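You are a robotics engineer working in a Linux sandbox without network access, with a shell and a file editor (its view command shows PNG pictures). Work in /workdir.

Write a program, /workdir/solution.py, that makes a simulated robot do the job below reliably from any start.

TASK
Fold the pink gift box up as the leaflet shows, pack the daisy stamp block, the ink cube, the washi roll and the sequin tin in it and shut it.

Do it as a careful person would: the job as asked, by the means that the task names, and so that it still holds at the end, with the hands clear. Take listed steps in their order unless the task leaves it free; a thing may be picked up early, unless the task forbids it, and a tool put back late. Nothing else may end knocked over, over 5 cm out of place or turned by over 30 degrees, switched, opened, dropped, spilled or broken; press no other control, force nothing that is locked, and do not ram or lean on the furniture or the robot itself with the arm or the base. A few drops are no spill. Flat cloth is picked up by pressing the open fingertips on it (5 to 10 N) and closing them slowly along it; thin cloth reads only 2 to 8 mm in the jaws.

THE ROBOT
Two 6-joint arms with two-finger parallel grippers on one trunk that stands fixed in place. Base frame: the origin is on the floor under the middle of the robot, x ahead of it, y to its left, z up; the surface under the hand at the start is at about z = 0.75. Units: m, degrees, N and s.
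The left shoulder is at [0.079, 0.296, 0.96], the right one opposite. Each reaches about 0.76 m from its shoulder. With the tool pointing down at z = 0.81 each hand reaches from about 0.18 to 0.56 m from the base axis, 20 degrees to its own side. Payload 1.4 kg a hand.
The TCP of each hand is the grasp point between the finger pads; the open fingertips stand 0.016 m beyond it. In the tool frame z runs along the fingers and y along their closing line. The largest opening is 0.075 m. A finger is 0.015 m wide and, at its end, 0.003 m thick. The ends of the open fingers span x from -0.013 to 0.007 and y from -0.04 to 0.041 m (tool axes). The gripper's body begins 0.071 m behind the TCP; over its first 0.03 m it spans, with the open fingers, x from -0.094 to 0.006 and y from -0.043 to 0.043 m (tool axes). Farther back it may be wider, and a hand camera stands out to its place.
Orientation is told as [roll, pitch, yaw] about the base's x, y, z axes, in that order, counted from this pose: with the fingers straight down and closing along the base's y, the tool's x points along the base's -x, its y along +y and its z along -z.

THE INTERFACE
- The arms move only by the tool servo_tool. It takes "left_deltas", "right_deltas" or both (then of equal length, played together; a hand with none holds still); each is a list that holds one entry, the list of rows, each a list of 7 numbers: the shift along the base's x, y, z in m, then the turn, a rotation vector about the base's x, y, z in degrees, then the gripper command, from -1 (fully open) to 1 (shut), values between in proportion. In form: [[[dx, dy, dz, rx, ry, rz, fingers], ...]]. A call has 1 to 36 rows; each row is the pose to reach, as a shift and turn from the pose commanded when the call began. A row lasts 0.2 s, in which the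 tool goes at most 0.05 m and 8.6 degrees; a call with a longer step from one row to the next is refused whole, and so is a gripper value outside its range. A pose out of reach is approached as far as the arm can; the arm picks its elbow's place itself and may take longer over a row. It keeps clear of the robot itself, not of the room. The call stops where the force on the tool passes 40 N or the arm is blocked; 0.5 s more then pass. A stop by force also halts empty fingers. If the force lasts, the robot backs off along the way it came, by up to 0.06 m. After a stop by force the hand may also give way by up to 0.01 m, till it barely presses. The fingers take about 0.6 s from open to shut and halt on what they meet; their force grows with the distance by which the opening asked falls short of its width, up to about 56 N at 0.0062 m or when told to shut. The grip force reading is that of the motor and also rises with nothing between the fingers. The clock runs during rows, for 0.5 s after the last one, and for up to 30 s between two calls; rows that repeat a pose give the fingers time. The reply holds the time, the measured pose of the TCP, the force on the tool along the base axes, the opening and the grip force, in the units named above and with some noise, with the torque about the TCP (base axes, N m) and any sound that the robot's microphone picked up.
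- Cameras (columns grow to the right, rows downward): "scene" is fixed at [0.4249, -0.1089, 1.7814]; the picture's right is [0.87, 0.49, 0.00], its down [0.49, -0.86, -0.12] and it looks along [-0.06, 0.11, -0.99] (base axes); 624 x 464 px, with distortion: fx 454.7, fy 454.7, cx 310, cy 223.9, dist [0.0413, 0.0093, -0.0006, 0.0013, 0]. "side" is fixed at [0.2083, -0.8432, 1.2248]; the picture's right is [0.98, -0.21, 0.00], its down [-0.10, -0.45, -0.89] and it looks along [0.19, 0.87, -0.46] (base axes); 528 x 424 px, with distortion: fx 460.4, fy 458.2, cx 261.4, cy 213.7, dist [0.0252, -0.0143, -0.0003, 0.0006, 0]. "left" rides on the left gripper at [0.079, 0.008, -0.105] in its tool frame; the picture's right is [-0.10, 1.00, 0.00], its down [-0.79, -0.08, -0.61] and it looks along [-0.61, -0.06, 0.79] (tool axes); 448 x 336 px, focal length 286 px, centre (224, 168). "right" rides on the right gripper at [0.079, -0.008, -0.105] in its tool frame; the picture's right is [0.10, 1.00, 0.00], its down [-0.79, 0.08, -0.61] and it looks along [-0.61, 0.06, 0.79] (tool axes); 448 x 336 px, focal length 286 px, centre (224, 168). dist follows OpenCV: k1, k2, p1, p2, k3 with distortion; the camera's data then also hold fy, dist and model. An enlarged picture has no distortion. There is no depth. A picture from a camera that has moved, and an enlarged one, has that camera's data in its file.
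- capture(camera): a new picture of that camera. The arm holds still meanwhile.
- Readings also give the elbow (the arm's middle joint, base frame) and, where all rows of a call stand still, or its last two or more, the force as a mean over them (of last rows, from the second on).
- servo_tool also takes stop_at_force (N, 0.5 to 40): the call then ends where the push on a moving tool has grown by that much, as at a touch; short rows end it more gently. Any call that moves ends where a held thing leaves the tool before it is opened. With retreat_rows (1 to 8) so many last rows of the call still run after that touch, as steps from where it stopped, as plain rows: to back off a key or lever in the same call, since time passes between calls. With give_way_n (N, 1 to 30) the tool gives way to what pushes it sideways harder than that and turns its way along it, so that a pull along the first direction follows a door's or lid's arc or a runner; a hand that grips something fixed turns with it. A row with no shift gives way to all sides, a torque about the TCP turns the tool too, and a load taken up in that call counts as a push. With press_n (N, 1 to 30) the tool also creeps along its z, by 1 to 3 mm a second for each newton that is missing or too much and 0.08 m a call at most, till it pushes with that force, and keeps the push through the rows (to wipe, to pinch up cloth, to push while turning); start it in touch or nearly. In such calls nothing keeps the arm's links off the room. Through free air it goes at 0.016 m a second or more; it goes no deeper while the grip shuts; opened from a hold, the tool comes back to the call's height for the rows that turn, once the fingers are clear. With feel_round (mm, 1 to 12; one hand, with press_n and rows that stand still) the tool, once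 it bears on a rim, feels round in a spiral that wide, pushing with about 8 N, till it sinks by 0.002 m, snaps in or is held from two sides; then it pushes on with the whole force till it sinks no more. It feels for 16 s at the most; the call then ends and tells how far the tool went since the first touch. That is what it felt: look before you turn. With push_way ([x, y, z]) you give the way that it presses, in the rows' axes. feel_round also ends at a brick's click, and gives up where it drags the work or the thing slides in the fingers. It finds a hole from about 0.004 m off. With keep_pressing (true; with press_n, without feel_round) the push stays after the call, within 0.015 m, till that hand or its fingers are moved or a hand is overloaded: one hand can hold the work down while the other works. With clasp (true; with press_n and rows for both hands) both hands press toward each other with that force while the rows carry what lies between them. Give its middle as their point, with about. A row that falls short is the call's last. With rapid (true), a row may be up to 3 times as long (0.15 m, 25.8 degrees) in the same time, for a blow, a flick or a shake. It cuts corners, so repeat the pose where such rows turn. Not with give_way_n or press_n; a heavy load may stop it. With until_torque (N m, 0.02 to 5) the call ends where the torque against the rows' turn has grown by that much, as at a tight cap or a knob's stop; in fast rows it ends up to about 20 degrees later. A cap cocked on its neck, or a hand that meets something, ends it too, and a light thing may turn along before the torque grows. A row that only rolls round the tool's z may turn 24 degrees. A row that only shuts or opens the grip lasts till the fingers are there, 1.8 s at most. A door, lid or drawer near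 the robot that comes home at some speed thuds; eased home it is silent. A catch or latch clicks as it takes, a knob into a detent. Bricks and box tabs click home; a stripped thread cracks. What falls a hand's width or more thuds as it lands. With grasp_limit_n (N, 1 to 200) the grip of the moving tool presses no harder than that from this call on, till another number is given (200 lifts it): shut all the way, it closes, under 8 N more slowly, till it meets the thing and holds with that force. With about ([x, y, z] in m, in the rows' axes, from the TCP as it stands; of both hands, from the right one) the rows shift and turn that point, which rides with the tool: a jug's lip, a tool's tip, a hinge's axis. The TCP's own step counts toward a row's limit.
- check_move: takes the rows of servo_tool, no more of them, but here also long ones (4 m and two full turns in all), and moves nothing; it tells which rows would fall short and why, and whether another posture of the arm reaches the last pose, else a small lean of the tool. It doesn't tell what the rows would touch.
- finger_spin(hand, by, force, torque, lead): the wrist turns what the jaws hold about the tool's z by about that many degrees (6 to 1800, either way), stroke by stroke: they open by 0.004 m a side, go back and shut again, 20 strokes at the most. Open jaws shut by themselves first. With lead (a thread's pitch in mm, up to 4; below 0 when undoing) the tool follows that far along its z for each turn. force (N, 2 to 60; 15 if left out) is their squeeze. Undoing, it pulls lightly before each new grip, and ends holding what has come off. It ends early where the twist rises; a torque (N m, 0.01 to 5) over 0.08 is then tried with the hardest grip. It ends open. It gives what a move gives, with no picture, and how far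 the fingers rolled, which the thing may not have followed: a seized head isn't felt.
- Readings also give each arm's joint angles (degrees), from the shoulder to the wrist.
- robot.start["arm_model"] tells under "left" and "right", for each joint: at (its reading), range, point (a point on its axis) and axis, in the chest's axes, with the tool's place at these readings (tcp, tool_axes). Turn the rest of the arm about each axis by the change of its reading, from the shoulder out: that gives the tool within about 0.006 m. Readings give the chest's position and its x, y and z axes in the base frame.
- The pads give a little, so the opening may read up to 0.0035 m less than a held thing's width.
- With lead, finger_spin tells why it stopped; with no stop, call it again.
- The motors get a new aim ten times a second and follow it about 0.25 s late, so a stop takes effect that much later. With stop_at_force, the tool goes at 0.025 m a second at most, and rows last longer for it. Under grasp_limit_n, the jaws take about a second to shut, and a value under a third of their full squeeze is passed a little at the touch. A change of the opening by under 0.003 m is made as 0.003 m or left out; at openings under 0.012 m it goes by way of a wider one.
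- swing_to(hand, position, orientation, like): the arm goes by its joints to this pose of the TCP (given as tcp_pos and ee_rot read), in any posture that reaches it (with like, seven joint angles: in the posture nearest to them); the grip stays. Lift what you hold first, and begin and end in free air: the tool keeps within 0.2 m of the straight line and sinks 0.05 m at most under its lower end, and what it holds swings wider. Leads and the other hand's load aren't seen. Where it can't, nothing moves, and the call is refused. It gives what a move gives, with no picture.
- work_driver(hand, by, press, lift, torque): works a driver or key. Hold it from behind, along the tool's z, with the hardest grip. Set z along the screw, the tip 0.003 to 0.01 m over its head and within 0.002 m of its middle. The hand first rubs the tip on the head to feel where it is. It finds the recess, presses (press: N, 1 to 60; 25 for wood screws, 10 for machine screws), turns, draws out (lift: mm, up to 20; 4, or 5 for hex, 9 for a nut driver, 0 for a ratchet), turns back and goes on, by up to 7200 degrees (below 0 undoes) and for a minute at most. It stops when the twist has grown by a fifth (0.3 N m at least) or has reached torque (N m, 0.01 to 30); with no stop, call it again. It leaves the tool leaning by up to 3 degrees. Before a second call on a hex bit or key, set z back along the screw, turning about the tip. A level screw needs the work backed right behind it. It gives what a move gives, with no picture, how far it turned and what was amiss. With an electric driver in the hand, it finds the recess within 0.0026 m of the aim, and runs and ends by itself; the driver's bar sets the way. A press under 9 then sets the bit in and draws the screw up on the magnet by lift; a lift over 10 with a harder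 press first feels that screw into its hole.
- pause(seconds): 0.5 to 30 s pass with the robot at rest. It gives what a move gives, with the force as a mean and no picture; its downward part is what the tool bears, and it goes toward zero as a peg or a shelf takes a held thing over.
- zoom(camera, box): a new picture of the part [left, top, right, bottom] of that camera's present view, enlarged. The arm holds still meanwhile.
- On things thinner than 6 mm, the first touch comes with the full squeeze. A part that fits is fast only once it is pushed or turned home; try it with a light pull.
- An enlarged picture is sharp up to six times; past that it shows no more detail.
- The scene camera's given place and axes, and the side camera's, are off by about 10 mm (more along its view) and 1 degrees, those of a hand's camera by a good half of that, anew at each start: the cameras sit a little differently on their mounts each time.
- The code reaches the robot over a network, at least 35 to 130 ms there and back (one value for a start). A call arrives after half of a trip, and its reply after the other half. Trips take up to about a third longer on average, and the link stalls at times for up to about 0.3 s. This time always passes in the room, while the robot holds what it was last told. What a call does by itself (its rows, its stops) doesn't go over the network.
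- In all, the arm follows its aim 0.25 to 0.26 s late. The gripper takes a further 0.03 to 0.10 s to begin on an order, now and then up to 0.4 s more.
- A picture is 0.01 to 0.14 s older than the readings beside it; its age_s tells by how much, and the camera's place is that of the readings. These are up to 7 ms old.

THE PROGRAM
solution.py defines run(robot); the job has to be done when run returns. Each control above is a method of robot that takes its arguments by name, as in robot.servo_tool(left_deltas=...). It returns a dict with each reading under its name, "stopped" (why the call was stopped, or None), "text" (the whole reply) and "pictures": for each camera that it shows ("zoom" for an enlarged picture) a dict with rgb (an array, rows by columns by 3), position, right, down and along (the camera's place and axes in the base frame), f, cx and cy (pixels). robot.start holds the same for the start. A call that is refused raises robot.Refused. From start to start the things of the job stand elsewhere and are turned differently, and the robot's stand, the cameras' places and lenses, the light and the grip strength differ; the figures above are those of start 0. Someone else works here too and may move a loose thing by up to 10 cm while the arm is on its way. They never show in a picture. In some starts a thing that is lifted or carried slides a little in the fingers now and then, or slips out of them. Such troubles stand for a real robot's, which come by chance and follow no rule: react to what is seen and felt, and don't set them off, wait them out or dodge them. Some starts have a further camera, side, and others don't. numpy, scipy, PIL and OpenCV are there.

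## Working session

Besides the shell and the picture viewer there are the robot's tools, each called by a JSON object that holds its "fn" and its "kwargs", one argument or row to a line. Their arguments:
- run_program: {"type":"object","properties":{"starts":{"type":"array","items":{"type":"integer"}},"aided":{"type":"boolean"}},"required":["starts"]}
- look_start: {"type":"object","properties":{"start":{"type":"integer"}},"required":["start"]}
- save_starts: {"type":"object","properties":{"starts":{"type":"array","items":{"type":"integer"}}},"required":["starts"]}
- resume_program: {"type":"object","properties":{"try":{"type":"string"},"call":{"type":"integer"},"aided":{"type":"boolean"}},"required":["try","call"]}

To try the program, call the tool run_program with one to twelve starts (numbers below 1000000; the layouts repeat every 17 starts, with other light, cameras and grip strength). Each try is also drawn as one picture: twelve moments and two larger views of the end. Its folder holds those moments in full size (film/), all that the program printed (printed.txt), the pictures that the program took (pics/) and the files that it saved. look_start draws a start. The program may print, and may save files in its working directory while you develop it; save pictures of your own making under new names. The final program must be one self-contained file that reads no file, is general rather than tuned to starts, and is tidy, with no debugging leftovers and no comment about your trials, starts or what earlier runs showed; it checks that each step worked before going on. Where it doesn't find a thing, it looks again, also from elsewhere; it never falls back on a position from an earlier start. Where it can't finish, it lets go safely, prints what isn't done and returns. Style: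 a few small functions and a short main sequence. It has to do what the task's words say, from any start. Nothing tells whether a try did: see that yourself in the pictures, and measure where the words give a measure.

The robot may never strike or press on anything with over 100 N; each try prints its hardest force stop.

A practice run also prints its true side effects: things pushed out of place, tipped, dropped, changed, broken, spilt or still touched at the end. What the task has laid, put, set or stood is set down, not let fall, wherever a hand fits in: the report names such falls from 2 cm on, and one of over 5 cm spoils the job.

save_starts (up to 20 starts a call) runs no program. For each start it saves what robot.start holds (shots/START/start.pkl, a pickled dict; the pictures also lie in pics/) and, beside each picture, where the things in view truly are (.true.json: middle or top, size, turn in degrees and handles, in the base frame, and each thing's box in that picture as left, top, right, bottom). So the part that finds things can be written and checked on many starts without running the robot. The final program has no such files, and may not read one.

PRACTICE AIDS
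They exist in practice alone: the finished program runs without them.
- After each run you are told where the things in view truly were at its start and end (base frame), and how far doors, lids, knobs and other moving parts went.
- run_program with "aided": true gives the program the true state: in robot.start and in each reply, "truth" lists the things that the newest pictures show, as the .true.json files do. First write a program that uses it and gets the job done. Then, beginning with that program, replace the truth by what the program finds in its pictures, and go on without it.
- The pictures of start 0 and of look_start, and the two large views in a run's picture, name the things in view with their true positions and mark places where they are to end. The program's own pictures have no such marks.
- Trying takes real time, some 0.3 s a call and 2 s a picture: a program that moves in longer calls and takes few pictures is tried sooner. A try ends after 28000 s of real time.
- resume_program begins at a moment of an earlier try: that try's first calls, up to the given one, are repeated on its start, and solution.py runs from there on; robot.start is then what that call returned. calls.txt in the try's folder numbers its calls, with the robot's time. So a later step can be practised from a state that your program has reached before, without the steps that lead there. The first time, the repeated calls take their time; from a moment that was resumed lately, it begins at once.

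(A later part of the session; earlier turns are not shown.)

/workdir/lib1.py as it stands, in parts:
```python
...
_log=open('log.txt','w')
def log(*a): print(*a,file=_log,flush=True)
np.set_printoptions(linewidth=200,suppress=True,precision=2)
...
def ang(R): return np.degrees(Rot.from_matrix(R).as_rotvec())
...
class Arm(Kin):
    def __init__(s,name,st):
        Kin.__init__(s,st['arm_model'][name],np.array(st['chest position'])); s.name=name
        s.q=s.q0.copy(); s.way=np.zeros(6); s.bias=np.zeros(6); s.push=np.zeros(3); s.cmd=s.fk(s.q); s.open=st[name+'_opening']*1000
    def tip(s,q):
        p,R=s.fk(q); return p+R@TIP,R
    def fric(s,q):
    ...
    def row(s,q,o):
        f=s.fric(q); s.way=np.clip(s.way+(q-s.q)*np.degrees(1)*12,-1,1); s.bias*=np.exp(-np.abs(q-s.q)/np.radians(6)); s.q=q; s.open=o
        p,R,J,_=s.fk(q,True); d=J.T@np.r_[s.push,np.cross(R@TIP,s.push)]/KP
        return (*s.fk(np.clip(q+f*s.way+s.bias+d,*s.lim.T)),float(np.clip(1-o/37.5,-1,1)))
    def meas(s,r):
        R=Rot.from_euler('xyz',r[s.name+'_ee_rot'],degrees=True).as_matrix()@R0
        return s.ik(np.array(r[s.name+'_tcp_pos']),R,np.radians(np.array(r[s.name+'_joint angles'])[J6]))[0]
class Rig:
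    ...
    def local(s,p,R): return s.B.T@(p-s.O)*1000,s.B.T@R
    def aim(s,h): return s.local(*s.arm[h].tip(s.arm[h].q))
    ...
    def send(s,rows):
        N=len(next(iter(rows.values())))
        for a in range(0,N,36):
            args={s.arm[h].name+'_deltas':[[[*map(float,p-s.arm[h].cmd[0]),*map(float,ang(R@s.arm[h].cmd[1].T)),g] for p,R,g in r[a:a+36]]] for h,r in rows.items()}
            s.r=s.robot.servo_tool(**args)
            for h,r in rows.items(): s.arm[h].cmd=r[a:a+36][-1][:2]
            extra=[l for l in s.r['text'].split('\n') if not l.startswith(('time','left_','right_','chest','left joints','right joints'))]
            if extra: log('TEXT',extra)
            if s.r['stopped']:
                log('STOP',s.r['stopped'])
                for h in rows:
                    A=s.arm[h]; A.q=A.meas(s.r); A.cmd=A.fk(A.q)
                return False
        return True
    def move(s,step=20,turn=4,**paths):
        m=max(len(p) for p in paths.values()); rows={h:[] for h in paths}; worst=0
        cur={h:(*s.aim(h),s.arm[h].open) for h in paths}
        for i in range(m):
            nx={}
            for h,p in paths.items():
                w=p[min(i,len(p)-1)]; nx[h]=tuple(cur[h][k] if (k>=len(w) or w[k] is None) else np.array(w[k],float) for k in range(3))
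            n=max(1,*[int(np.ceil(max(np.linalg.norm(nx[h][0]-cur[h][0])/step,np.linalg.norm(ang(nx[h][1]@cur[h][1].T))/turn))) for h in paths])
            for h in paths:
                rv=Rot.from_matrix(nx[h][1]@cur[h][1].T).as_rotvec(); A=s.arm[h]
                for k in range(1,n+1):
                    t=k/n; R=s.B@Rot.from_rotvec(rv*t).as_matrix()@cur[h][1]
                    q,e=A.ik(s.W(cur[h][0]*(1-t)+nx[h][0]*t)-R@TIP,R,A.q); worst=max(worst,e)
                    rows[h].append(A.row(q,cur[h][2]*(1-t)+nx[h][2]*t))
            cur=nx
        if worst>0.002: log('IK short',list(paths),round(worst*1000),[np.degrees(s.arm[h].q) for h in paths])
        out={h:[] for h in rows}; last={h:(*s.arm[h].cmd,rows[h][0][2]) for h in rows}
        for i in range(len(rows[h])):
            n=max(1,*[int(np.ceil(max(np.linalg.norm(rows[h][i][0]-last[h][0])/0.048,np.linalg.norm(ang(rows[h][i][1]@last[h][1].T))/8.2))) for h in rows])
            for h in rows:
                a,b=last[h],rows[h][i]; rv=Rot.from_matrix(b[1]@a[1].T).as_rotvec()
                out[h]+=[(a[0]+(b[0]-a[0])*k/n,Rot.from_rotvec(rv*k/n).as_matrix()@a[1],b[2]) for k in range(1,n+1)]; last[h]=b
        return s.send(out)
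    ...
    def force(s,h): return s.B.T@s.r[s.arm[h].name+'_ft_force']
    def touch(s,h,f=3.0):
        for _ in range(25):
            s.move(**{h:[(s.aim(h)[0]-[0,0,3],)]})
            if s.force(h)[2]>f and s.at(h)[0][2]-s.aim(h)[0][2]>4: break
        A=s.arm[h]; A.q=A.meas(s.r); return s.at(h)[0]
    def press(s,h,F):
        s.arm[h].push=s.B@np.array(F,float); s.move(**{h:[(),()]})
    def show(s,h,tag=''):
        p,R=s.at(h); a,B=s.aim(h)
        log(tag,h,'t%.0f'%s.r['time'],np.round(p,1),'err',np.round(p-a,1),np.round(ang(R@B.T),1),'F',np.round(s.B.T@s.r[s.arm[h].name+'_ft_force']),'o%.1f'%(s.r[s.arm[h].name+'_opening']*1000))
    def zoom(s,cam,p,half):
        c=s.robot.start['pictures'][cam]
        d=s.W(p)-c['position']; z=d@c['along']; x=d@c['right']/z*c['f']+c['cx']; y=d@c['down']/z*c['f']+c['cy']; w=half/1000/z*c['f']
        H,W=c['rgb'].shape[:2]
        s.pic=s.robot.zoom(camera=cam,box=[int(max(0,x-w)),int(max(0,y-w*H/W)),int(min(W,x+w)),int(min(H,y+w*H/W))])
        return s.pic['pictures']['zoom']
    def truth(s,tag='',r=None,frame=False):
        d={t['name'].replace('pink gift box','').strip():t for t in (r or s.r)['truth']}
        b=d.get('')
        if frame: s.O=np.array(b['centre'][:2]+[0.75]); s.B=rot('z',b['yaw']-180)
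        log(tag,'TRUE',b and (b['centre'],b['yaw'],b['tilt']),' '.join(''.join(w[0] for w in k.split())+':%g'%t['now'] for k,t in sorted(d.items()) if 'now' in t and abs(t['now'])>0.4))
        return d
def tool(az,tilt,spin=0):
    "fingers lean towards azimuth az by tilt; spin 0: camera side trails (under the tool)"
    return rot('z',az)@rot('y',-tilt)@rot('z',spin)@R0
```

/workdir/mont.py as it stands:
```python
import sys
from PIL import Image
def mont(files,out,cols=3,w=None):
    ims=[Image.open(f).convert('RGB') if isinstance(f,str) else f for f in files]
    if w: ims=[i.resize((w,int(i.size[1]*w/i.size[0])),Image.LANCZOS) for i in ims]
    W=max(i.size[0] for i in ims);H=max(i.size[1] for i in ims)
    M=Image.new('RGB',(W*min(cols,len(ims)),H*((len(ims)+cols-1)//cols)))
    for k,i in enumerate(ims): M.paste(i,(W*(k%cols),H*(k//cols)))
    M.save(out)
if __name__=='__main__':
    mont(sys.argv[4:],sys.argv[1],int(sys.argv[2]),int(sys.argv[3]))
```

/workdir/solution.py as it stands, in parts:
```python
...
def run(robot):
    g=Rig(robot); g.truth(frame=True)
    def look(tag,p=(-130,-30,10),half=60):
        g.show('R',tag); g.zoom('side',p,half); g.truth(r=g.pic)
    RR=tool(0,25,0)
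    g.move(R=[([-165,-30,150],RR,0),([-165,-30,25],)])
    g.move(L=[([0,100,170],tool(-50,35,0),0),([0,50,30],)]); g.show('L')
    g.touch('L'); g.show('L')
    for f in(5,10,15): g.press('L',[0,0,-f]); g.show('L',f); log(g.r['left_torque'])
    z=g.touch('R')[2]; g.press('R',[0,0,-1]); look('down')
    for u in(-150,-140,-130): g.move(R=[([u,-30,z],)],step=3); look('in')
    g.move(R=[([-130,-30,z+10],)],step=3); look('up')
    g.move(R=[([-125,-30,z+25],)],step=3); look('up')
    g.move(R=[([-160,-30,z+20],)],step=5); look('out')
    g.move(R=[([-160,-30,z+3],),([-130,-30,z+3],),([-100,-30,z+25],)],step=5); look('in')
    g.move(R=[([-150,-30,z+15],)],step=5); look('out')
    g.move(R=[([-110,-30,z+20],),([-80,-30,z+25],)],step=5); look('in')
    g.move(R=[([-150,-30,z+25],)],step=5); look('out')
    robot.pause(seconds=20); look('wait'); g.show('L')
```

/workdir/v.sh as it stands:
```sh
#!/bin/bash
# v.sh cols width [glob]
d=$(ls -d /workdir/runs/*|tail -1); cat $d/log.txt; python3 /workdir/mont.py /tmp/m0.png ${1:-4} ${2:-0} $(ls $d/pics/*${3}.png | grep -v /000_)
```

View /tmp/m0.png

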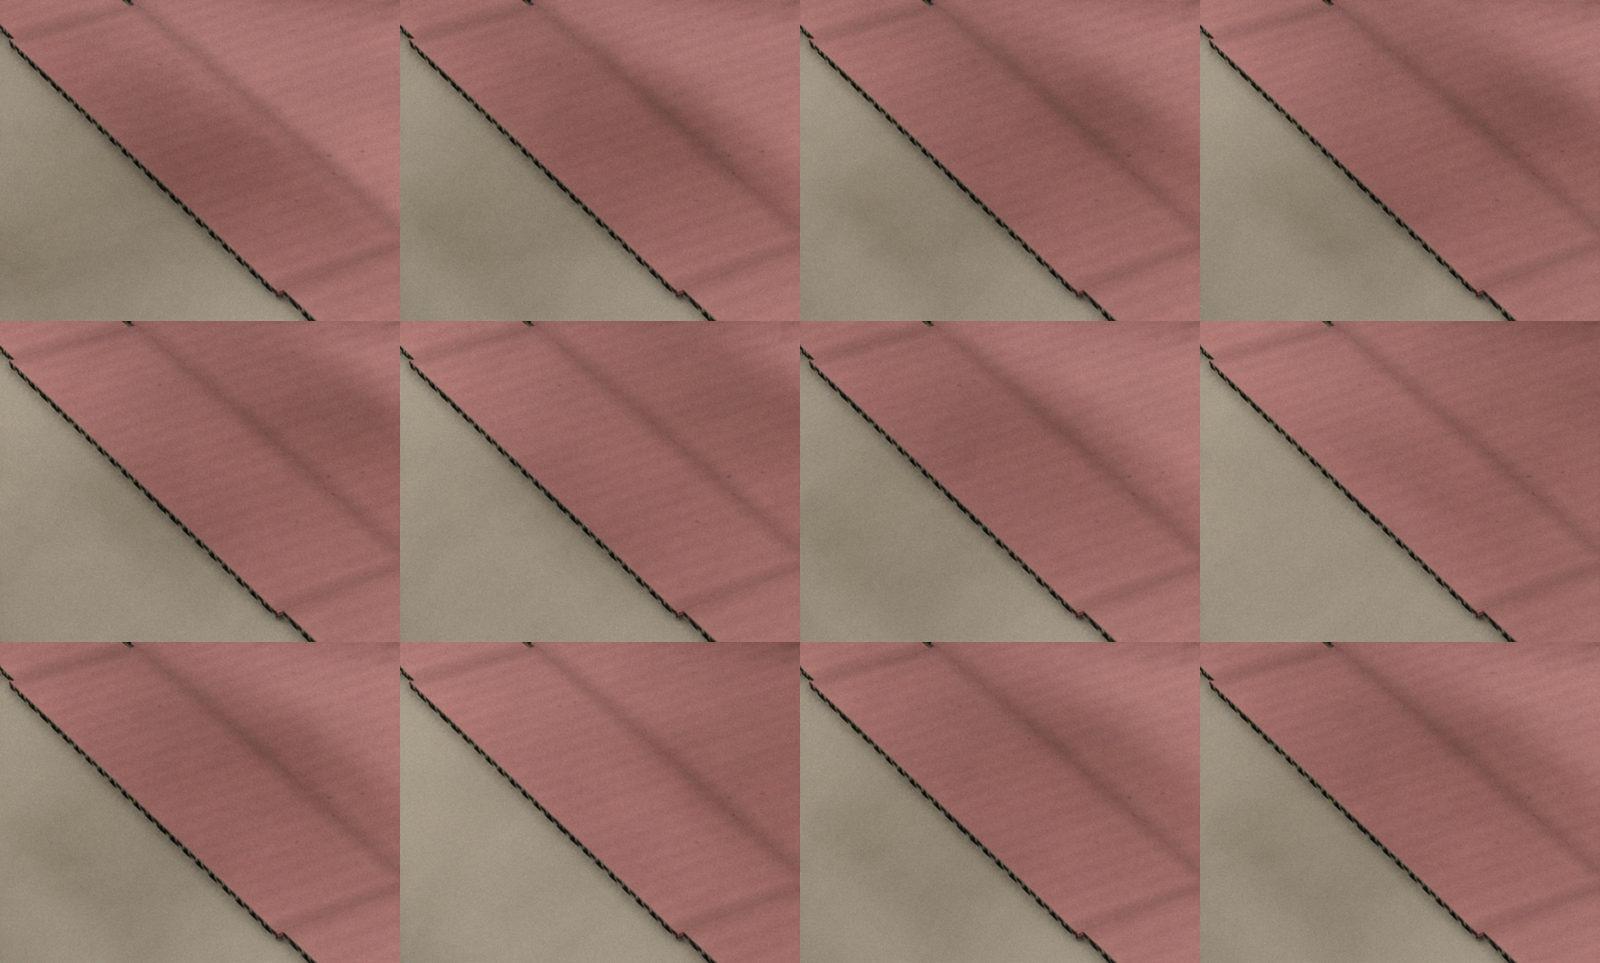

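```bash
cd /workdir
sed -i 's/RR=tool(0,25,0)/RR=tool(0,25,80)/' solution.py
sed -i "s/if extra: log('TEXT',extra)/if extra: log('TEXT',extra); s.bad=getattr(s,'bad',0)+1; assert s.bad<3/" solution.py lib1.py
```

```text
(no output)
```

{"fn": "run_program", "kwargs": {
  "starts": [10],
  "aided": true
}}

```text
start 10: the program ran to its end; ended at 79 s after 49 calls; force stops 0; side effects: kit box is still touched; picture: runs/007_start10/film.png
truly, at the start (base frame, m): pink gift box middle [0.477, -0.131, 0.751], turned 176.0 degrees; daisy stamp block middle [0.346, 0.181, 0.768], turned 109.0 degrees; pink gift box inside top [0.477, -0.133, 0.753], turned 176.0 degrees; ink cube middle [0.326, 0.258, 0.768], turned 99.0 degrees; washi roll middle [0.433, 0.203, 0.768], turned -75.0 degrees; sequin tin middle [0.413, 0.281, 0.767], turned 115.0 degrees; order board middle [0.38, 0.231, 0.754], turned 105.0 degrees; pink gift box right front ear middle [0.365, -0.011, 0.751], turned to -0.0 degrees (shut 90.0, open 0.0); pink gift box right side middle [0.357, -0.123, 0.751], turned to 0.0 degrees (shut 90.0, open 0.0); pink gift box inner wall middle [0.489, 0.034, 0.751], turned to 0.0 degrees (shut 90.0, open 0.0); pink gift box right back ear middle [0.349, -0.233, 0.751], turned to 0.0 degrees (shut 90.0, open 0.0); pink gift box front wall middle [0.485, -0.021, 0.751], turned to -0.0 degrees (shut 90.0, open 0.0); pink gift box wall top middle [0.487, 0.007, 0.751], turned to -0.0 degrees (shut 90.0, open 0.0); pink gift box back wall middle [0.469, -0.242, 0.751], turned to -0.0 degrees (shut 90.0, open 0.0); pink gift box right lid wing middle [0.351, -0.342, 0.751], turned to 0.0 degrees (shut 90.0, open 0.0); pink gift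 box left front ear middle [0.605, -0.027, 0.751], turned to -0.0 degrees (shut 90.0, open 0.0)
truly, at the end (base frame, m): pink gift box middle [0.478, -0.133, 0.751], turned 176.0 degrees; daisy stamp block middle [0.346, 0.181, 0.768], turned 109.0 degrees; pink gift box inside top [0.478, -0.134, 0.753], turned 176.0 degrees; ink cube middle [0.326, 0.258, 0.768], turned 99.0 degrees; washi roll middle [0.433, 0.203, 0.768], turned -75.0 degrees; sequin tin middle [0.413, 0.281, 0.767], turned 115.0 degrees; pink gift box front wall middle [0.487, -0.022, 0.751], turned to 0.0 degrees (shut 90.0, open 0.0); pink gift box wall top middle [0.489, 0.005, 0.751], turned to -0.0 degrees (shut 90.0, open 0.0); pink gift box right side middle [0.358, -0.124, 0.751], turned to 0.0 degrees (shut 90.0, open 0.0); pink gift box inner wall middle [0.491, 0.032, 0.751], turned to -0.0 degrees (shut 90.0, open 0.0); pink gift box right back ear middle [0.35, -0.234, 0.751], turned to 0.0 degrees (shut 90.0, open 0.0); pink gift box right front ear middle [0.367, -0.012, 0.751], turned to 0.0 degrees (shut 90.0, open 0.0); pink gift box left front ear middle [0.607, -0.029, 0.751], turned to 0.0 degrees (shut 90.0, open 0.0); pink gift box left side middle [0.599, -0.142, 0.751], turned to 0.0 degrees (shut 90.0, open 0.0); pink gift box back wall middle [0.47, -0.243, 0.751], turned to -0.0 degrees (shut 90.0, open 0.0); pink gift box right lid wing middle [0.352, -0.343, 0.752], turned to 0.0 degrees (shut 90.0, open 0.0)
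truly, parts that move: pink gift box right front ear turns from 90 (shut) to 0 (open) degrees: -0 at the start, -0 to -0 on the way, 0 at the end; pink gift box right side turns from 90 (shut) to 0 (open) degrees: 0 at the start, 0 to 0 on the way, 0 at the end; pink gift box inner wall turns from 90 (shut) to 0 (open) degrees: 0 at the start, 0 to 0 on the way, -0 at the end; pink gift box right back ear turns from 90 (shut) to 0 (open) degrees: 0 at the start, 0 to 0 on the way, 0 at the end; pink gift box front wall turns from 90 (shut) to 0 (open) degrees: -0 at the start, -0 to -0 on the way, 0 at the end; pink gift box wall top turns from 90 (shut) to 0 (open) degrees: -0 at the start, -0 to -0 on the way, -0 at the end; pink gift box back wall turns from 90 (shut) to 0 (open) degrees: -0 at the start, -0 to -0 on the way, -0 at the end; pink gift box right lid wing turns from 90 (shut) to 0 (open) degrees: 0 at the start, 0 to 0 on the way, 0 at the end
```

```bash
cd /workdir; ./v.sh 4 400
```

```text
 TRUE ([0.477, -0.131, 0.751], 176.0, 0) 
 L t12 [-4.2 54.6 22.7] err [-4.2  4.6 -7.3] [ 0.8  1.1 -0.1] F [-3.  2. -1.] o0.0
 L t18 [ 1.9 49.6 14.3] err [0. 0. 0.] [0. 0. 0.] F [-2.  1.  5.] o0.0
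5 L t19 [ 1.2 50.  12.9] err [-0.7  0.5 -1.4] [0.1 0.1 0.1] F [-1.  1. 11.] o0.0
[0.07, 0.03, -0.05]
10 L t20 [ 0.  50.1 10.8] err [-1.9  0.5 -3.5] [0.2 0.3 0.1] F [-1.  0. 15.] o0.0
[0.02, 0.03, -0.06]
15 L t21 [-2.9 51.5  7.5] err [-4.8  1.9 -6.8] [0.6 0.6 0. ] F [ 0. -1. 20.] o0.0
[-0.02, 0.01, -0.03]
down R t32 [-163.3  -32.8   -5.3] err [ 0.1 -0.2 -0.1] [-0.1 -0.1 -0. ] F [-2.  2.  7.] o0.0
 TRUE ([0.478, -0.133, 0.751], 176.0, 0) 
in R t34 [-163.8  -31.7   -5. ] err [-13.8  -1.7   0.1] [-1.   2.4  0.5] F [-8. -0. 11.] o0.0
 TRUE ([0.478, -0.133, 0.751], 176.0, 0) 
in R t36 [-164.1  -31.5   -5. ] err [-24.1  -1.5   0.2] [-1.   4.6  1. ] F [-13.   0.  18.] o0.0
 TRUE ([0.478, -0.133, 0.751], 176.0, 0) 
in R t37 [-164.1  -31.2   -4.8] err [-34.1  -1.2   0.4] [-1.1  6.4  1.2] F [-17.   1.  22.] o0.0
 TRUE ([0.478, -0.133, 0.751], 176.0, 0) 
up R t39 [-138.8  -31.6    1.9] err [-8.8 -1.6 -2.9] [0.1 3.1 0.5] F [-1.  1. -1.] o0.0
 TRUE ([0.478, -0.133, 0.751], 176.0, 0) 
up R t41 [-130.3  -29.1   14.4] err [-5.3  0.9 -5.4] [0.6 2.1 0.7] F [-0.  0. -0.] o0.0
 TRUE ([0.478, -0.133, 0.751], 176.0, 0) 
out R t43 [-162.9  -30.7   12.2] err [-2.9 -0.7 -2.6] [-0.2  0.9  0.3] F [ 1.  1. -0.] o0.0
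 TRUE ([0.478, -0.133, 0.751], 176.0, 0) 
in R t48 [-103.6  -28.9   17.5] err [-3.6  1.1 -2.3] [0.6 1.1 0.2] F [-1.  1. -1.] o0.0
 TRUE ([0.478, -0.133, 0.751], 176.0, 0) 
out R t51 [-152.8  -32.5    6.2] err [-2.8 -2.5 -3.6] [-0.5  1.3  0.1] F [ 1. -0. -0.] o0.0
 TRUE ([0.478, -0.133, 0.751], 176.0, 0) 
TEXT ['right hand out of reach, approached as far as the arm can: row 13 (row 13: the arm would meet the other arm; short by 0.007 m and 0.0 degrees)']
in R t54 [-103.9  -31.9   13. ] err [-23.9  -1.9  -6.9] [-0.2  1.   0.3] F [-1. -0.  0.] o0.0
 TRUE ([0.478, -0.133, 0.751], 176.0, 0) 
out R t58 [-169.5  -27.9   15.4] err [-19.5   2.1  -4.5] [0.7 0.1 0. ] F [ 1.  2. -2.] o0.0
 TRUE ([0.478, -0.133, 0.751], 176.0, 0) 
wait R t58 [-169.5  -27.9   15.4] err [-19.5   2.1  -4.5] [0.7 0.1 0. ] F [ 1.  2. -2.] o0.0
 TRUE ([0.478, -0.133, 0.751], 176.0, 0) 
 L t58 [-1.7 52.   8.3] err [-3.6  2.4 -6. ] [ 1.  -0.   0.5] F [-0. -1. 19.] o0.0
```

View /tmp/m0.png

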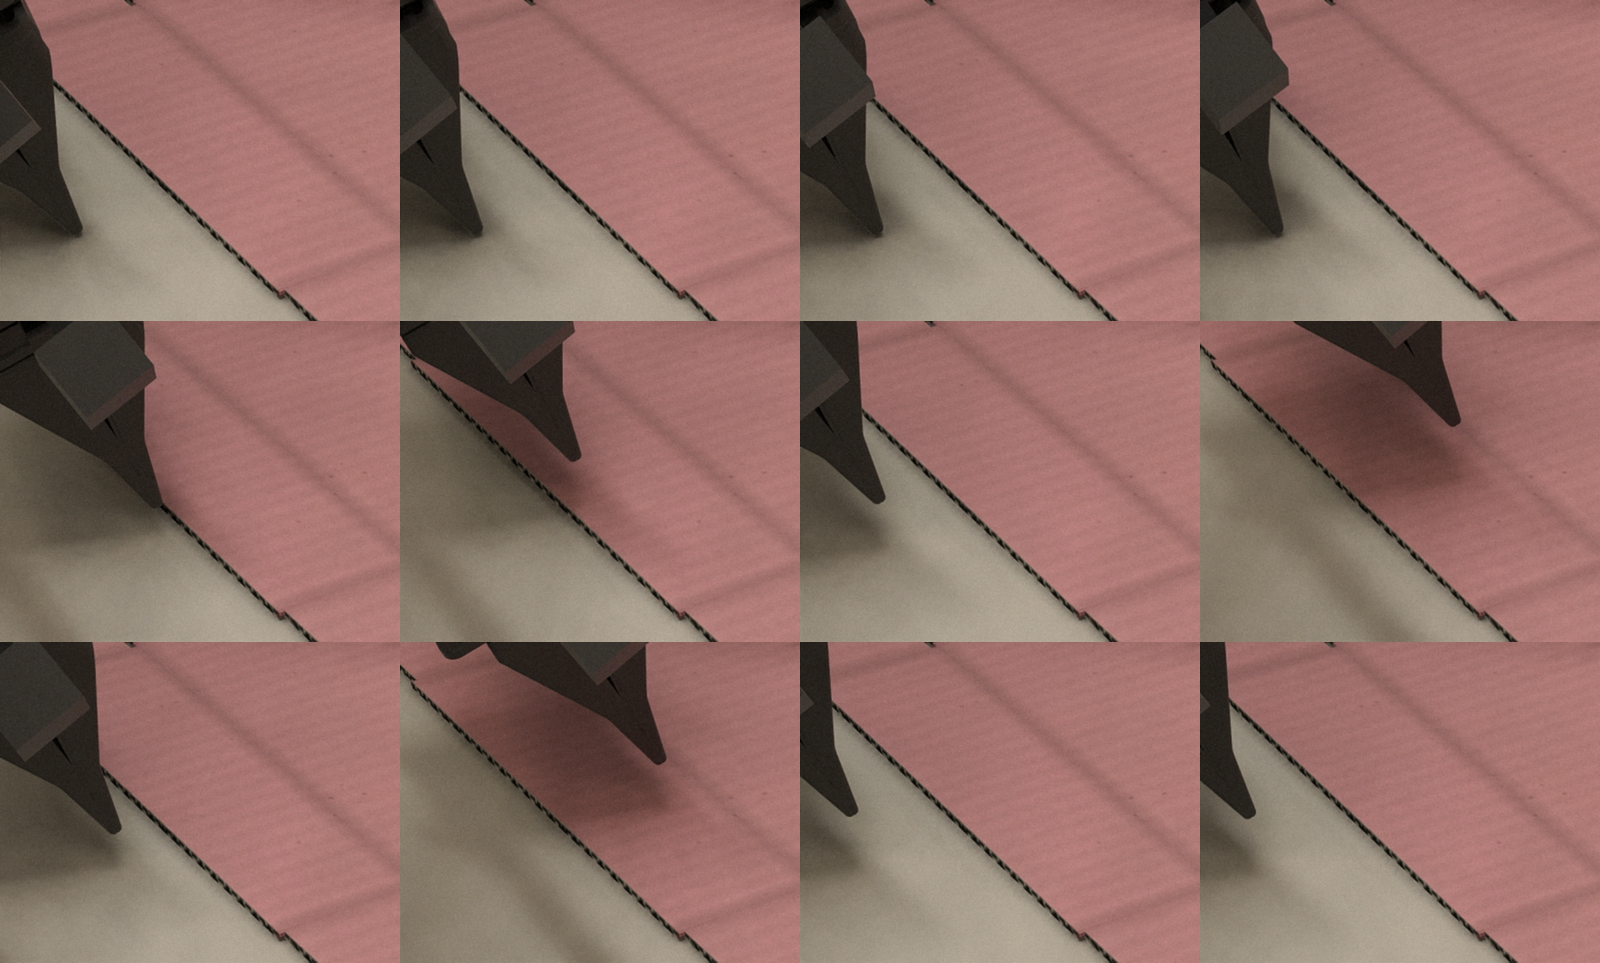

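```bash
cd /workdir; python3 - <<'E'
s=open('lib1.py').read()
s=s.replace("s.push=np.zeros(3);","s.push=np.zeros(3); s.T=TIP.copy();")
s=s.replace("return p+R@TIP,R","return p+R@s.T,R").replace("np.cross(R@TIP,s.push)","np.cross(R@s.T,s.push)").replace("-R@TIP,R,A.q)","-R@A.T,R,A.q)")
s=s.replace("""log(tag,h,'t%.0f'%s.r['time'],np.round(p,1),'err',np.round(p-a,1),np.round(ang(R@B.T),1),'F',np.round(s.B.T@s.r[s.arm[h].name+'_ft_force']),'o%.1f'%(s.r[s.arm[h].name+'_opening']*1000))""",
"""log(tag,h,*np.round(p,1),'err',*np.round(p-a).astype(int),'F',*np.round(s.force(h)).astype(int),'o%.0f'%(s.r[s.arm[h].name+'_opening']*1000),end=end)""").replace("def show(s,h,tag=''):","def show(s,h,tag='',end='\\n'):")
s=s.replace("def log(*a): print(*a,file=_log,flush=True)","def log(*a,**k): print(*a,file=_log,flush=True,**k)")
s=s.replace("log(tag,'TRUE',b and (b['centre'],b['yaw'],b['tilt']),","log(tag,'| box',*(np.r_[np.round(s.local(np.array(b['centre']),s.B)[0]),b['yaw'],b['tilt']].astype(int) if b else []),")
open('lib1.py','w').write(s)
E
cat lib1.py > solution.py; cat >> solution.py <<'E'
def run(robot):
    g=Rig(robot); g.truth(frame=True)
    V=-40
    def look(tag,p=(-130,V,10),half=50):
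        g.show('R',tag,''); g.zoom('side',p,half); g.truth(r=g.pic)
    RR=tool(0,10,-90); g.arm['R'].T=TIP+[0,-0.02,0]
    g.move(R=[([-152,V,150],tool(0,0,-30),40),([-152,V,15],RR)])
    g.move(L=[([40,100,170],tool(-50,45,0),0),([50,70,30],)])
    g.touch('L'); g.press('L',[0,0,-10]); g.show('L')
    p=g.touch('R',2); look('down')
    g.press('R',[4,0,3]); look('push')
    z=p[2]
    g.move(R=[([-144,V,z],)],step=2); look('in')
    g.press('R',[7,0,2]); look('push')
    g.arm['R'].q=g.arm['R'].meas(g.r); u=g.aim('R')[0][0]; g.arm['R'].push=g.B@[7,0,0]
    for a in(5,15,30,45):
        a=np.radians(a); g.move(R=[([u+48*(1-np.cos(a)),V,z+48*np.sin(a)],)],step=2); look('up')
    g.press('R',[0,0,0])
    g.move(R=[([-160,V,z+20],)],step=5); look('out')
    g.move(R=[([-160,V,z+5],),([-135,V,z+5],),([-100,V,z+30],)],step=5); look('in')
    g.move(R=[([-150,V,z+15],)],step=5); look('out')
    robot.pause(seconds=20); look('wait'); g.show('L')
E
```

```text
(no output)
```

{"fn": "run_program", "kwargs": {
  "starts": [10],
  "aided": true
}}

```text
start 10: the program ran to its end; ended at 74 s after 43 calls; force stops 0; side effects: kit box is still touched; picture: runs/008_start10/film.png
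truly, at the start (base frame, m): pink gift box middle [0.477, -0.131, 0.751], turned 176.0 degrees; daisy stamp block middle [0.346, 0.181, 0.768], turned 109.0 degrees; pink gift box inside top [0.477, -0.133, 0.753], turned 176.0 degrees; ink cube middle [0.326, 0.258, 0.768], turned 99.0 degrees; washi roll middle [0.433, 0.203, 0.768], turned -75.0 degrees; sequin tin middle [0.413, 0.281, 0.767], turned 115.0 degrees; order board middle [0.38, 0.231, 0.754], turned 105.0 degrees; pink gift box right front ear middle [0.365, -0.011, 0.751], turned to -0.0 degrees (shut 90.0, open 0.0); pink gift box right side middle [0.357, -0.123, 0.751], turned to 0.0 degrees (shut 90.0, open 0.0); pink gift box inner wall middle [0.489, 0.034, 0.751], turned to 0.0 degrees (shut 90.0, open 0.0); pink gift box right back ear middle [0.349, -0.233, 0.751], turned to 0.0 degrees (shut 90.0, open 0.0); pink gift box front wall middle [0.485, -0.021, 0.751], turned to -0.0 degrees (shut 90.0, open 0.0); pink gift box wall top middle [0.487, 0.007, 0.751], turned to -0.0 degrees (shut 90.0, open 0.0); pink gift box back wall middle [0.469, -0.242, 0.751], turned to -0.0 degrees (shut 90.0, open 0.0); pink gift box right lid wing middle [0.351, -0.342, 0.751], turned to 0.0 degrees (shut 90.0, open 0.0); pink gift box left front ear middle [0.605, -0.027, 0.751], turned to -0.0 degrees (shut 90.0, open 0.0)
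truly, at the end (base frame, m): pink gift box middle [0.478, -0.132, 0.752], turned 176.0 degrees; daisy stamp block middle [0.346, 0.181, 0.768], turned 109.0 degrees; pink gift box inside top [0.478, -0.134, 0.753], turned 176.0 degrees; ink cube middle [0.326, 0.258, 0.768], turned 99.0 degrees; washi roll middle [0.433, 0.203, 0.768], turned -75.0 degrees; sequin tin middle [0.413, 0.281, 0.767], turned 115.0 degrees; pink gift box front wall middle [0.486, -0.021, 0.751], turned to 0.0 degrees (shut 90.0, open 0.0); pink gift box right side middle [0.357, -0.123, 0.752], turned to -0.0 degrees (shut 90.0, open 0.0); pink gift box wall top middle [0.488, 0.006, 0.752], turned to -0.0 degrees (shut 90.0, open 0.0); pink gift box left front ear middle [0.606, -0.028, 0.751], turned to 0.0 degrees (shut 90.0, open 0.0); pink gift box right back ear middle [0.35, -0.233, 0.752], turned to -0.0 degrees (shut 90.0, open 0.0); pink gift box inner wall middle [0.49, 0.033, 0.752], turned to -0.0 degrees (shut 90.0, open 0.0); pink gift box left side middle [0.598, -0.141, 0.752], turned to 0.0 degrees (shut 90.0, open 0.0); pink gift box right front ear middle [0.366, -0.011, 0.751], turned to 0.0 degrees (shut 90.0, open 0.0); pink gift box back wall middle [0.47, -0.242, 0.752], turned to -0.0 degrees (shut 90.0, open 0.0); pink gift box right lid wing middle [0.352, -0.343, 0.752], turned to -0.0 degrees (shut 90.0, open 0.0)
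truly, parts that move: pink gift box right front ear turns from 90 (shut) to 0 (open) degrees: -0 at the start, -0 to -0 on the way, 0 at the end; pink gift box right side turns from 90 (shut) to 0 (open) degrees: 0 at the start, 0 to 0 on the way, -0 at the end; pink gift box inner wall turns from 90 (shut) to 0 (open) degrees: 0 at the start, 0 to 0 on the way, -0 at the end; pink gift box right back ear turns from 90 (shut) to 0 (open) degrees: 0 at the start, 0 to 0 on the way, -0 at the end; pink gift box front wall turns from 90 (shut) to 0 (open) degrees: -0 at the start, -0 to -0 on the way, 0 at the end; pink gift box wall top turns from 90 (shut) to 0 (open) degrees: -0 at the start, -0 to -0 on the way, -0 at the end; pink gift box back wall turns from 90 (shut) to 0 (open) degrees: -0 at the start, -0 to -0 on the way, -0 at the end; pink gift box right lid wing turns from 90 (shut) to 0 (open) degrees: 0 at the start, 0 to 0 on the way, -0 at the end
```

```bash
cd /workdir; ./v.sh 4 400
```

```text
 | box 0 0 1 176 0 
 L 48.7 70.6 12.9 err -2 1 -4 F -1 0 13 o0
down R -153.3 -40.3 -10.2 err 0 0 0 F -3 -3 10 o40 | box 1 -1 2 176 0 
push R -151.4 -39.9 -10.4 err 2 0 0 F -6 -2 4 o40 | box 1 -1 2 176 0 
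in R -106.4 -30.1 4.6 err 38 10 15 F -1 0 0 o40 | box 1 -1 2 176 0 
push R -88.3 -26.1 11.7 err 56 14 22 F -1 0 1 o40 | box 1 -1 2 176 0 
up R -29.9 -32.2 26.8 err 58 8 33 F 1 -1 1 o40 | box 1 -1 2 176 0 
up R -28.5 -33.1 33.9 err 58 7 32 F 0 0 -2 o40 | box 1 -1 2 176 0 
up R -23.9 -32.6 46.1 err 58 7 32 F -1 -1 -2 o40 | box 1 -1 2 176 0 
up R -16.6 -34.2 55.7 err 58 6 32 F 0 1 -1 o40 | box 1 -1 2 176 0 
IK short ['R'] 8 [array([ 24.79,  10.25, 151.49,  -0.94,  97.74, 118.  ])]
out R -163.5 -43.2 8.4 err -2 -2 -1 F 2 1 0 o40 | box 1 -1 2 176 0 
in R -100.7 -40.4 19.5 err -1 0 0 F 0 -1 -1 o40 | box 1 -1 2 176 0 
out R -152.2 -41.6 3.1 err -2 -2 -2 F 2 0 -1 o40 | box 1 -1 2 176 0 
wait R -152.2 -41.6 3.1 err -2 -2 -2 F 2 0 -1 o40 | box 1 -1 2 176 0 
 L 49.0 70.6 12.7 err -2 1 -4 F -2 1 13 o0
```

View /tmp/m0.png

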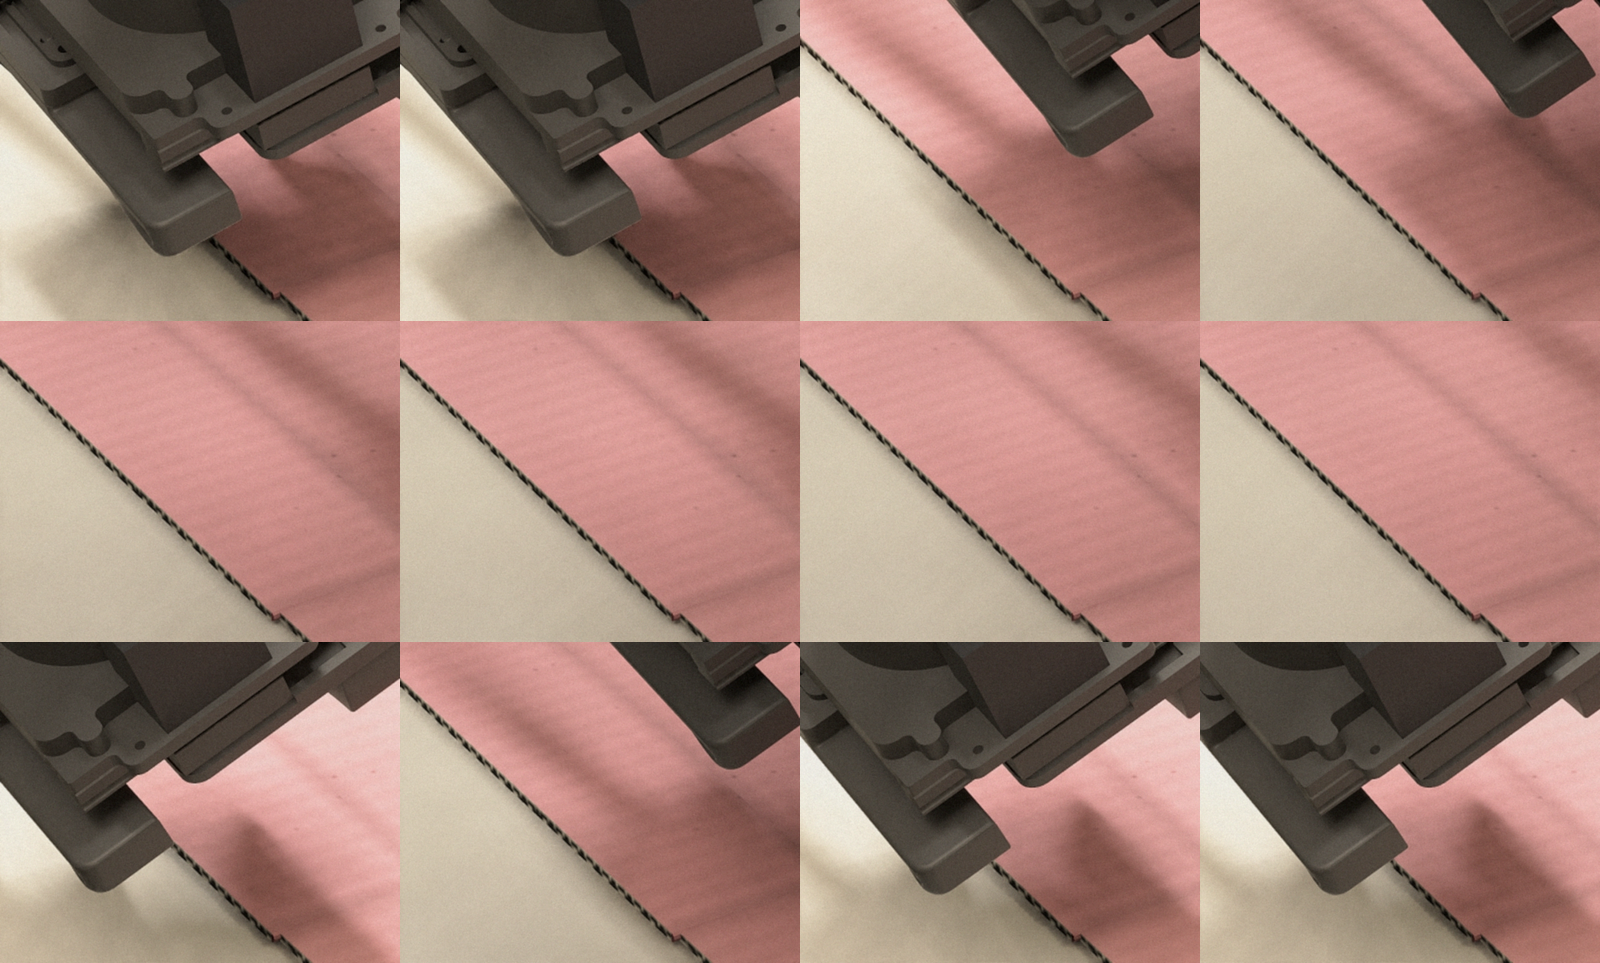

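```bash
cd /workdir
cat lib1.py > solution.py; cat >> solution.py <<'E'
def run(robot):
    g=Rig(robot); g.truth(frame=True)
    V=-40
    def look(tag,p=(-130,V,10),half=45):
        g.show('R',tag,''); g.zoom('side',p,half); g.truth(r=g.pic)
    RR=tool(0,10,90); g.arm['R'].T=TIP+[0,0.02,0]
    g.move(R=[([-152,V,150],tool(0,0,30),40),([-152,V,5],RR)])
    g.move(L=[([40,100,170],tool(-50,45,0),0),([60,75,25],)])
    g.touch('L'); g.press('L',[0,0,-12]); g.show('L')
    p=g.touch('R',2); look('down')
    z=p[2]
    g.arm['R'].push=g.B@[2,0,-1]
    g.move(R=[([-144,V,z],)],step=2); look('in')
    g.press('R',[5,0,-1]); look('push')
    g.arm['R'].q=g.arm['R'].meas(g.r); u=g.aim('R')[0][0]
    g.press('R',[6,0,0]); look('push')
    for a in(5,10,20,30):
        a=np.radians(a); g.move(R=[([u+48*(1-np.cos(a)),V,z+48*np.sin(a)],)],step=2); look('up')
    g.press('R',[0,0,0])
    g.move(R=[([-160,V,z+20],)],step=5); look('out')
    g.move(R=[([-160,V,z+3],tool(0,25,90)),([-135,V,z+3],),([-100,V,z+30],RR)],step=5); look('in')
    g.move(R=[([-150,V,z+15],None,75)],step=5); look('out')
    robot.pause(seconds=20); look('wait'); g.show('L')
E
```

```text
(no output)
```

{"fn": "run_program", "kwargs": {
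  "starts": [10],
  "aided": true
}}

```text
start 10: the program ran to its end; ended at 64 s after 38 calls; force stops 0; side effects: kit box front is still touched; picture: runs/009_start10/film.png
truly, at the start (base frame, m): pink gift box middle [0.477, -0.131, 0.751], turned 176.0 degrees; daisy stamp block middle [0.346, 0.181, 0.768], turned 109.0 degrees; pink gift box inside top [0.477, -0.133, 0.753], turned 176.0 degrees; ink cube middle [0.326, 0.258, 0.768], turned 99.0 degrees; washi roll middle [0.433, 0.203, 0.768], turned -75.0 degrees; sequin tin middle [0.413, 0.281, 0.767], turned 115.0 degrees; order board middle [0.38, 0.231, 0.754], turned 105.0 degrees; pink gift box right front ear middle [0.365, -0.011, 0.751], turned to -0.0 degrees (shut 90.0, open 0.0); pink gift box right side middle [0.357, -0.123, 0.751], turned to 0.0 degrees (shut 90.0, open 0.0); pink gift box inner wall middle [0.489, 0.034, 0.751], turned to 0.0 degrees (shut 90.0, open 0.0); pink gift box right back ear middle [0.349, -0.233, 0.751], turned to 0.0 degrees (shut 90.0, open 0.0); pink gift box front wall middle [0.485, -0.021, 0.751], turned to -0.0 degrees (shut 90.0, open 0.0); pink gift box wall top middle [0.487, 0.007, 0.751], turned to -0.0 degrees (shut 90.0, open 0.0); pink gift box back wall middle [0.469, -0.242, 0.751], turned to -0.0 degrees (shut 90.0, open 0.0); pink gift box right lid wing middle [0.351, -0.342, 0.751], turned to 0.0 degrees (shut 90.0, open 0.0); pink gift box left front ear middle [0.605, -0.027, 0.751], turned to -0.0 degrees (shut 90.0, open 0.0)
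truly, at the end (base frame, m): pink gift box middle [0.479, -0.133, 0.752], turned 176.0 degrees; daisy stamp block middle [0.346, 0.181, 0.768], turned 109.0 degrees; pink gift box inside top [0.479, -0.135, 0.753], turned 176.0 degrees; ink cube middle [0.326, 0.258, 0.768], turned 99.0 degrees; washi roll middle [0.433, 0.203, 0.768], turned -75.0 degrees; sequin tin middle [0.413, 0.281, 0.767], turned 115.0 degrees; pink gift box right side middle [0.359, -0.124, 0.752], turned to -0.0 degrees (shut 90.0, open 0.0); pink gift box front wall middle [0.488, -0.022, 0.751], turned to 0.0 degrees (shut 90.0, open 0.0); pink gift box left front ear middle [0.608, -0.03, 0.751], turned to 0.0 degrees (shut 90.0, open 0.0); pink gift box wall top middle [0.49, 0.005, 0.751], turned to 0.0 degrees (shut 90.0, open 0.0); pink gift box right back ear middle [0.351, -0.233, 0.752], turned to 0.0 degrees (shut 90.0, open 0.0); pink gift box inner wall middle [0.492, 0.032, 0.752], turned to 0.0 degrees (shut 90.0, open 0.0); pink gift box left side middle [0.6, -0.142, 0.752], turned to 0.0 degrees (shut 90.0, open 0.0); pink gift box right front ear middle [0.368, -0.011, 0.752], turned to 0.0 degrees (shut 90.0, open 0.0); pink gift box back wall middle [0.471, -0.243, 0.752], turned to -0.0 degrees (shut 90.0, open 0.0); pink gift box right lid wing middle [0.352, -0.343, 0.752], turned to -0.0 degrees (shut 90.0, open 0.0)
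truly, parts that move: pink gift box right front ear turns from 90 (shut) to 0 (open) degrees: -0 at the start, -0 to -0 on the way, 0 at the end; pink gift box right side turns from 90 (shut) to 0 (open) degrees: 0 at the start, 0 to 0 on the way, -0 at the end; pink gift box inner wall turns from 90 (shut) to 0 (open) degrees: 0 at the start, 0 to 0 on the way, 0 at the end; pink gift box right back ear turns from 90 (shut) to 0 (open) degrees: 0 at the start, 0 to 0 on the way, 0 at the end; pink gift box front wall turns from 90 (shut) to 0 (open) degrees: -0 at the start, -0 to -0 on the way, 0 at the end; pink gift box wall top turns from 90 (shut) to 0 (open) degrees: -0 at the start, -0 to -0 on the way, 0 at the end; pink gift box back wall turns from 90 (shut) to 0 (open) degrees: -0 at the start, -0 to -0 on the way, -0 at the end; pink gift box right lid wing turns from 90 (shut) to 0 (open) degrees: 0 at the start, 0 to 0 on the way, -0 at the end
```

```bash
cd /workdir; ./v.sh 4 400
```

```text
 | box 0 0 1 176 0 
 L 62.1 74.9 11.3 err -3 1 -6 F -1 2 16 o0
down R -152.4 -40.5 -3.1 err 0 0 0 F -2 1 9 o40 | box 2 -2 2 176 0 
in R -137.4 -39.2 -2.2 err 7 1 1 F -2 -1 0 o40 | box 2 -2 2 176 0 
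push R -131.2 -37.0 -1.1 err 13 3 2 F -3 0 4 o40 | box 2 -2 2 176 0 
push R -97.9 -28.0 7.1 err 33 9 8 F -2 0 0 o40 | box 2 -2 2 176 0 
up R -94.4 -28.4 13.3 err 37 12 12 F 1 1 0 o40 | box 2 -2 2 176 0 
up R -90.6 -27.1 16.8 err 40 13 12 F -1 -1 -1 o40 | box 2 -2 2 176 0 
up R -86.1 -25.8 25.8 err 42 14 12 F 0 -1 -1 o40 | box 2 -2 2 176 0 
up R -84.1 -26.1 32.8 err 41 14 12 F -1 0 -1 o40 | box 2 -2 2 176 0 
out R -160.9 -41.8 15.5 err -1 -2 -1 F 1 0 -1 o40 | box 2 -2 2 176 0 
in R -98.0 -39.6 27.1 err 2 0 0 F -2 -2 0 o40 | box 2 -2 2 176 0 
out R -151.1 -41.6 11.5 err -1 -2 0 F 2 1 0 o75 | box 2 -2 2 176 0 
wait R -151.1 -41.6 11.5 err -1 -2 0 F 2 1 0 o75 | box 2 -2 2 176 0 
 L 62.3 75.0 11.2 err -3 1 -6 F -2 2 15 o0
```

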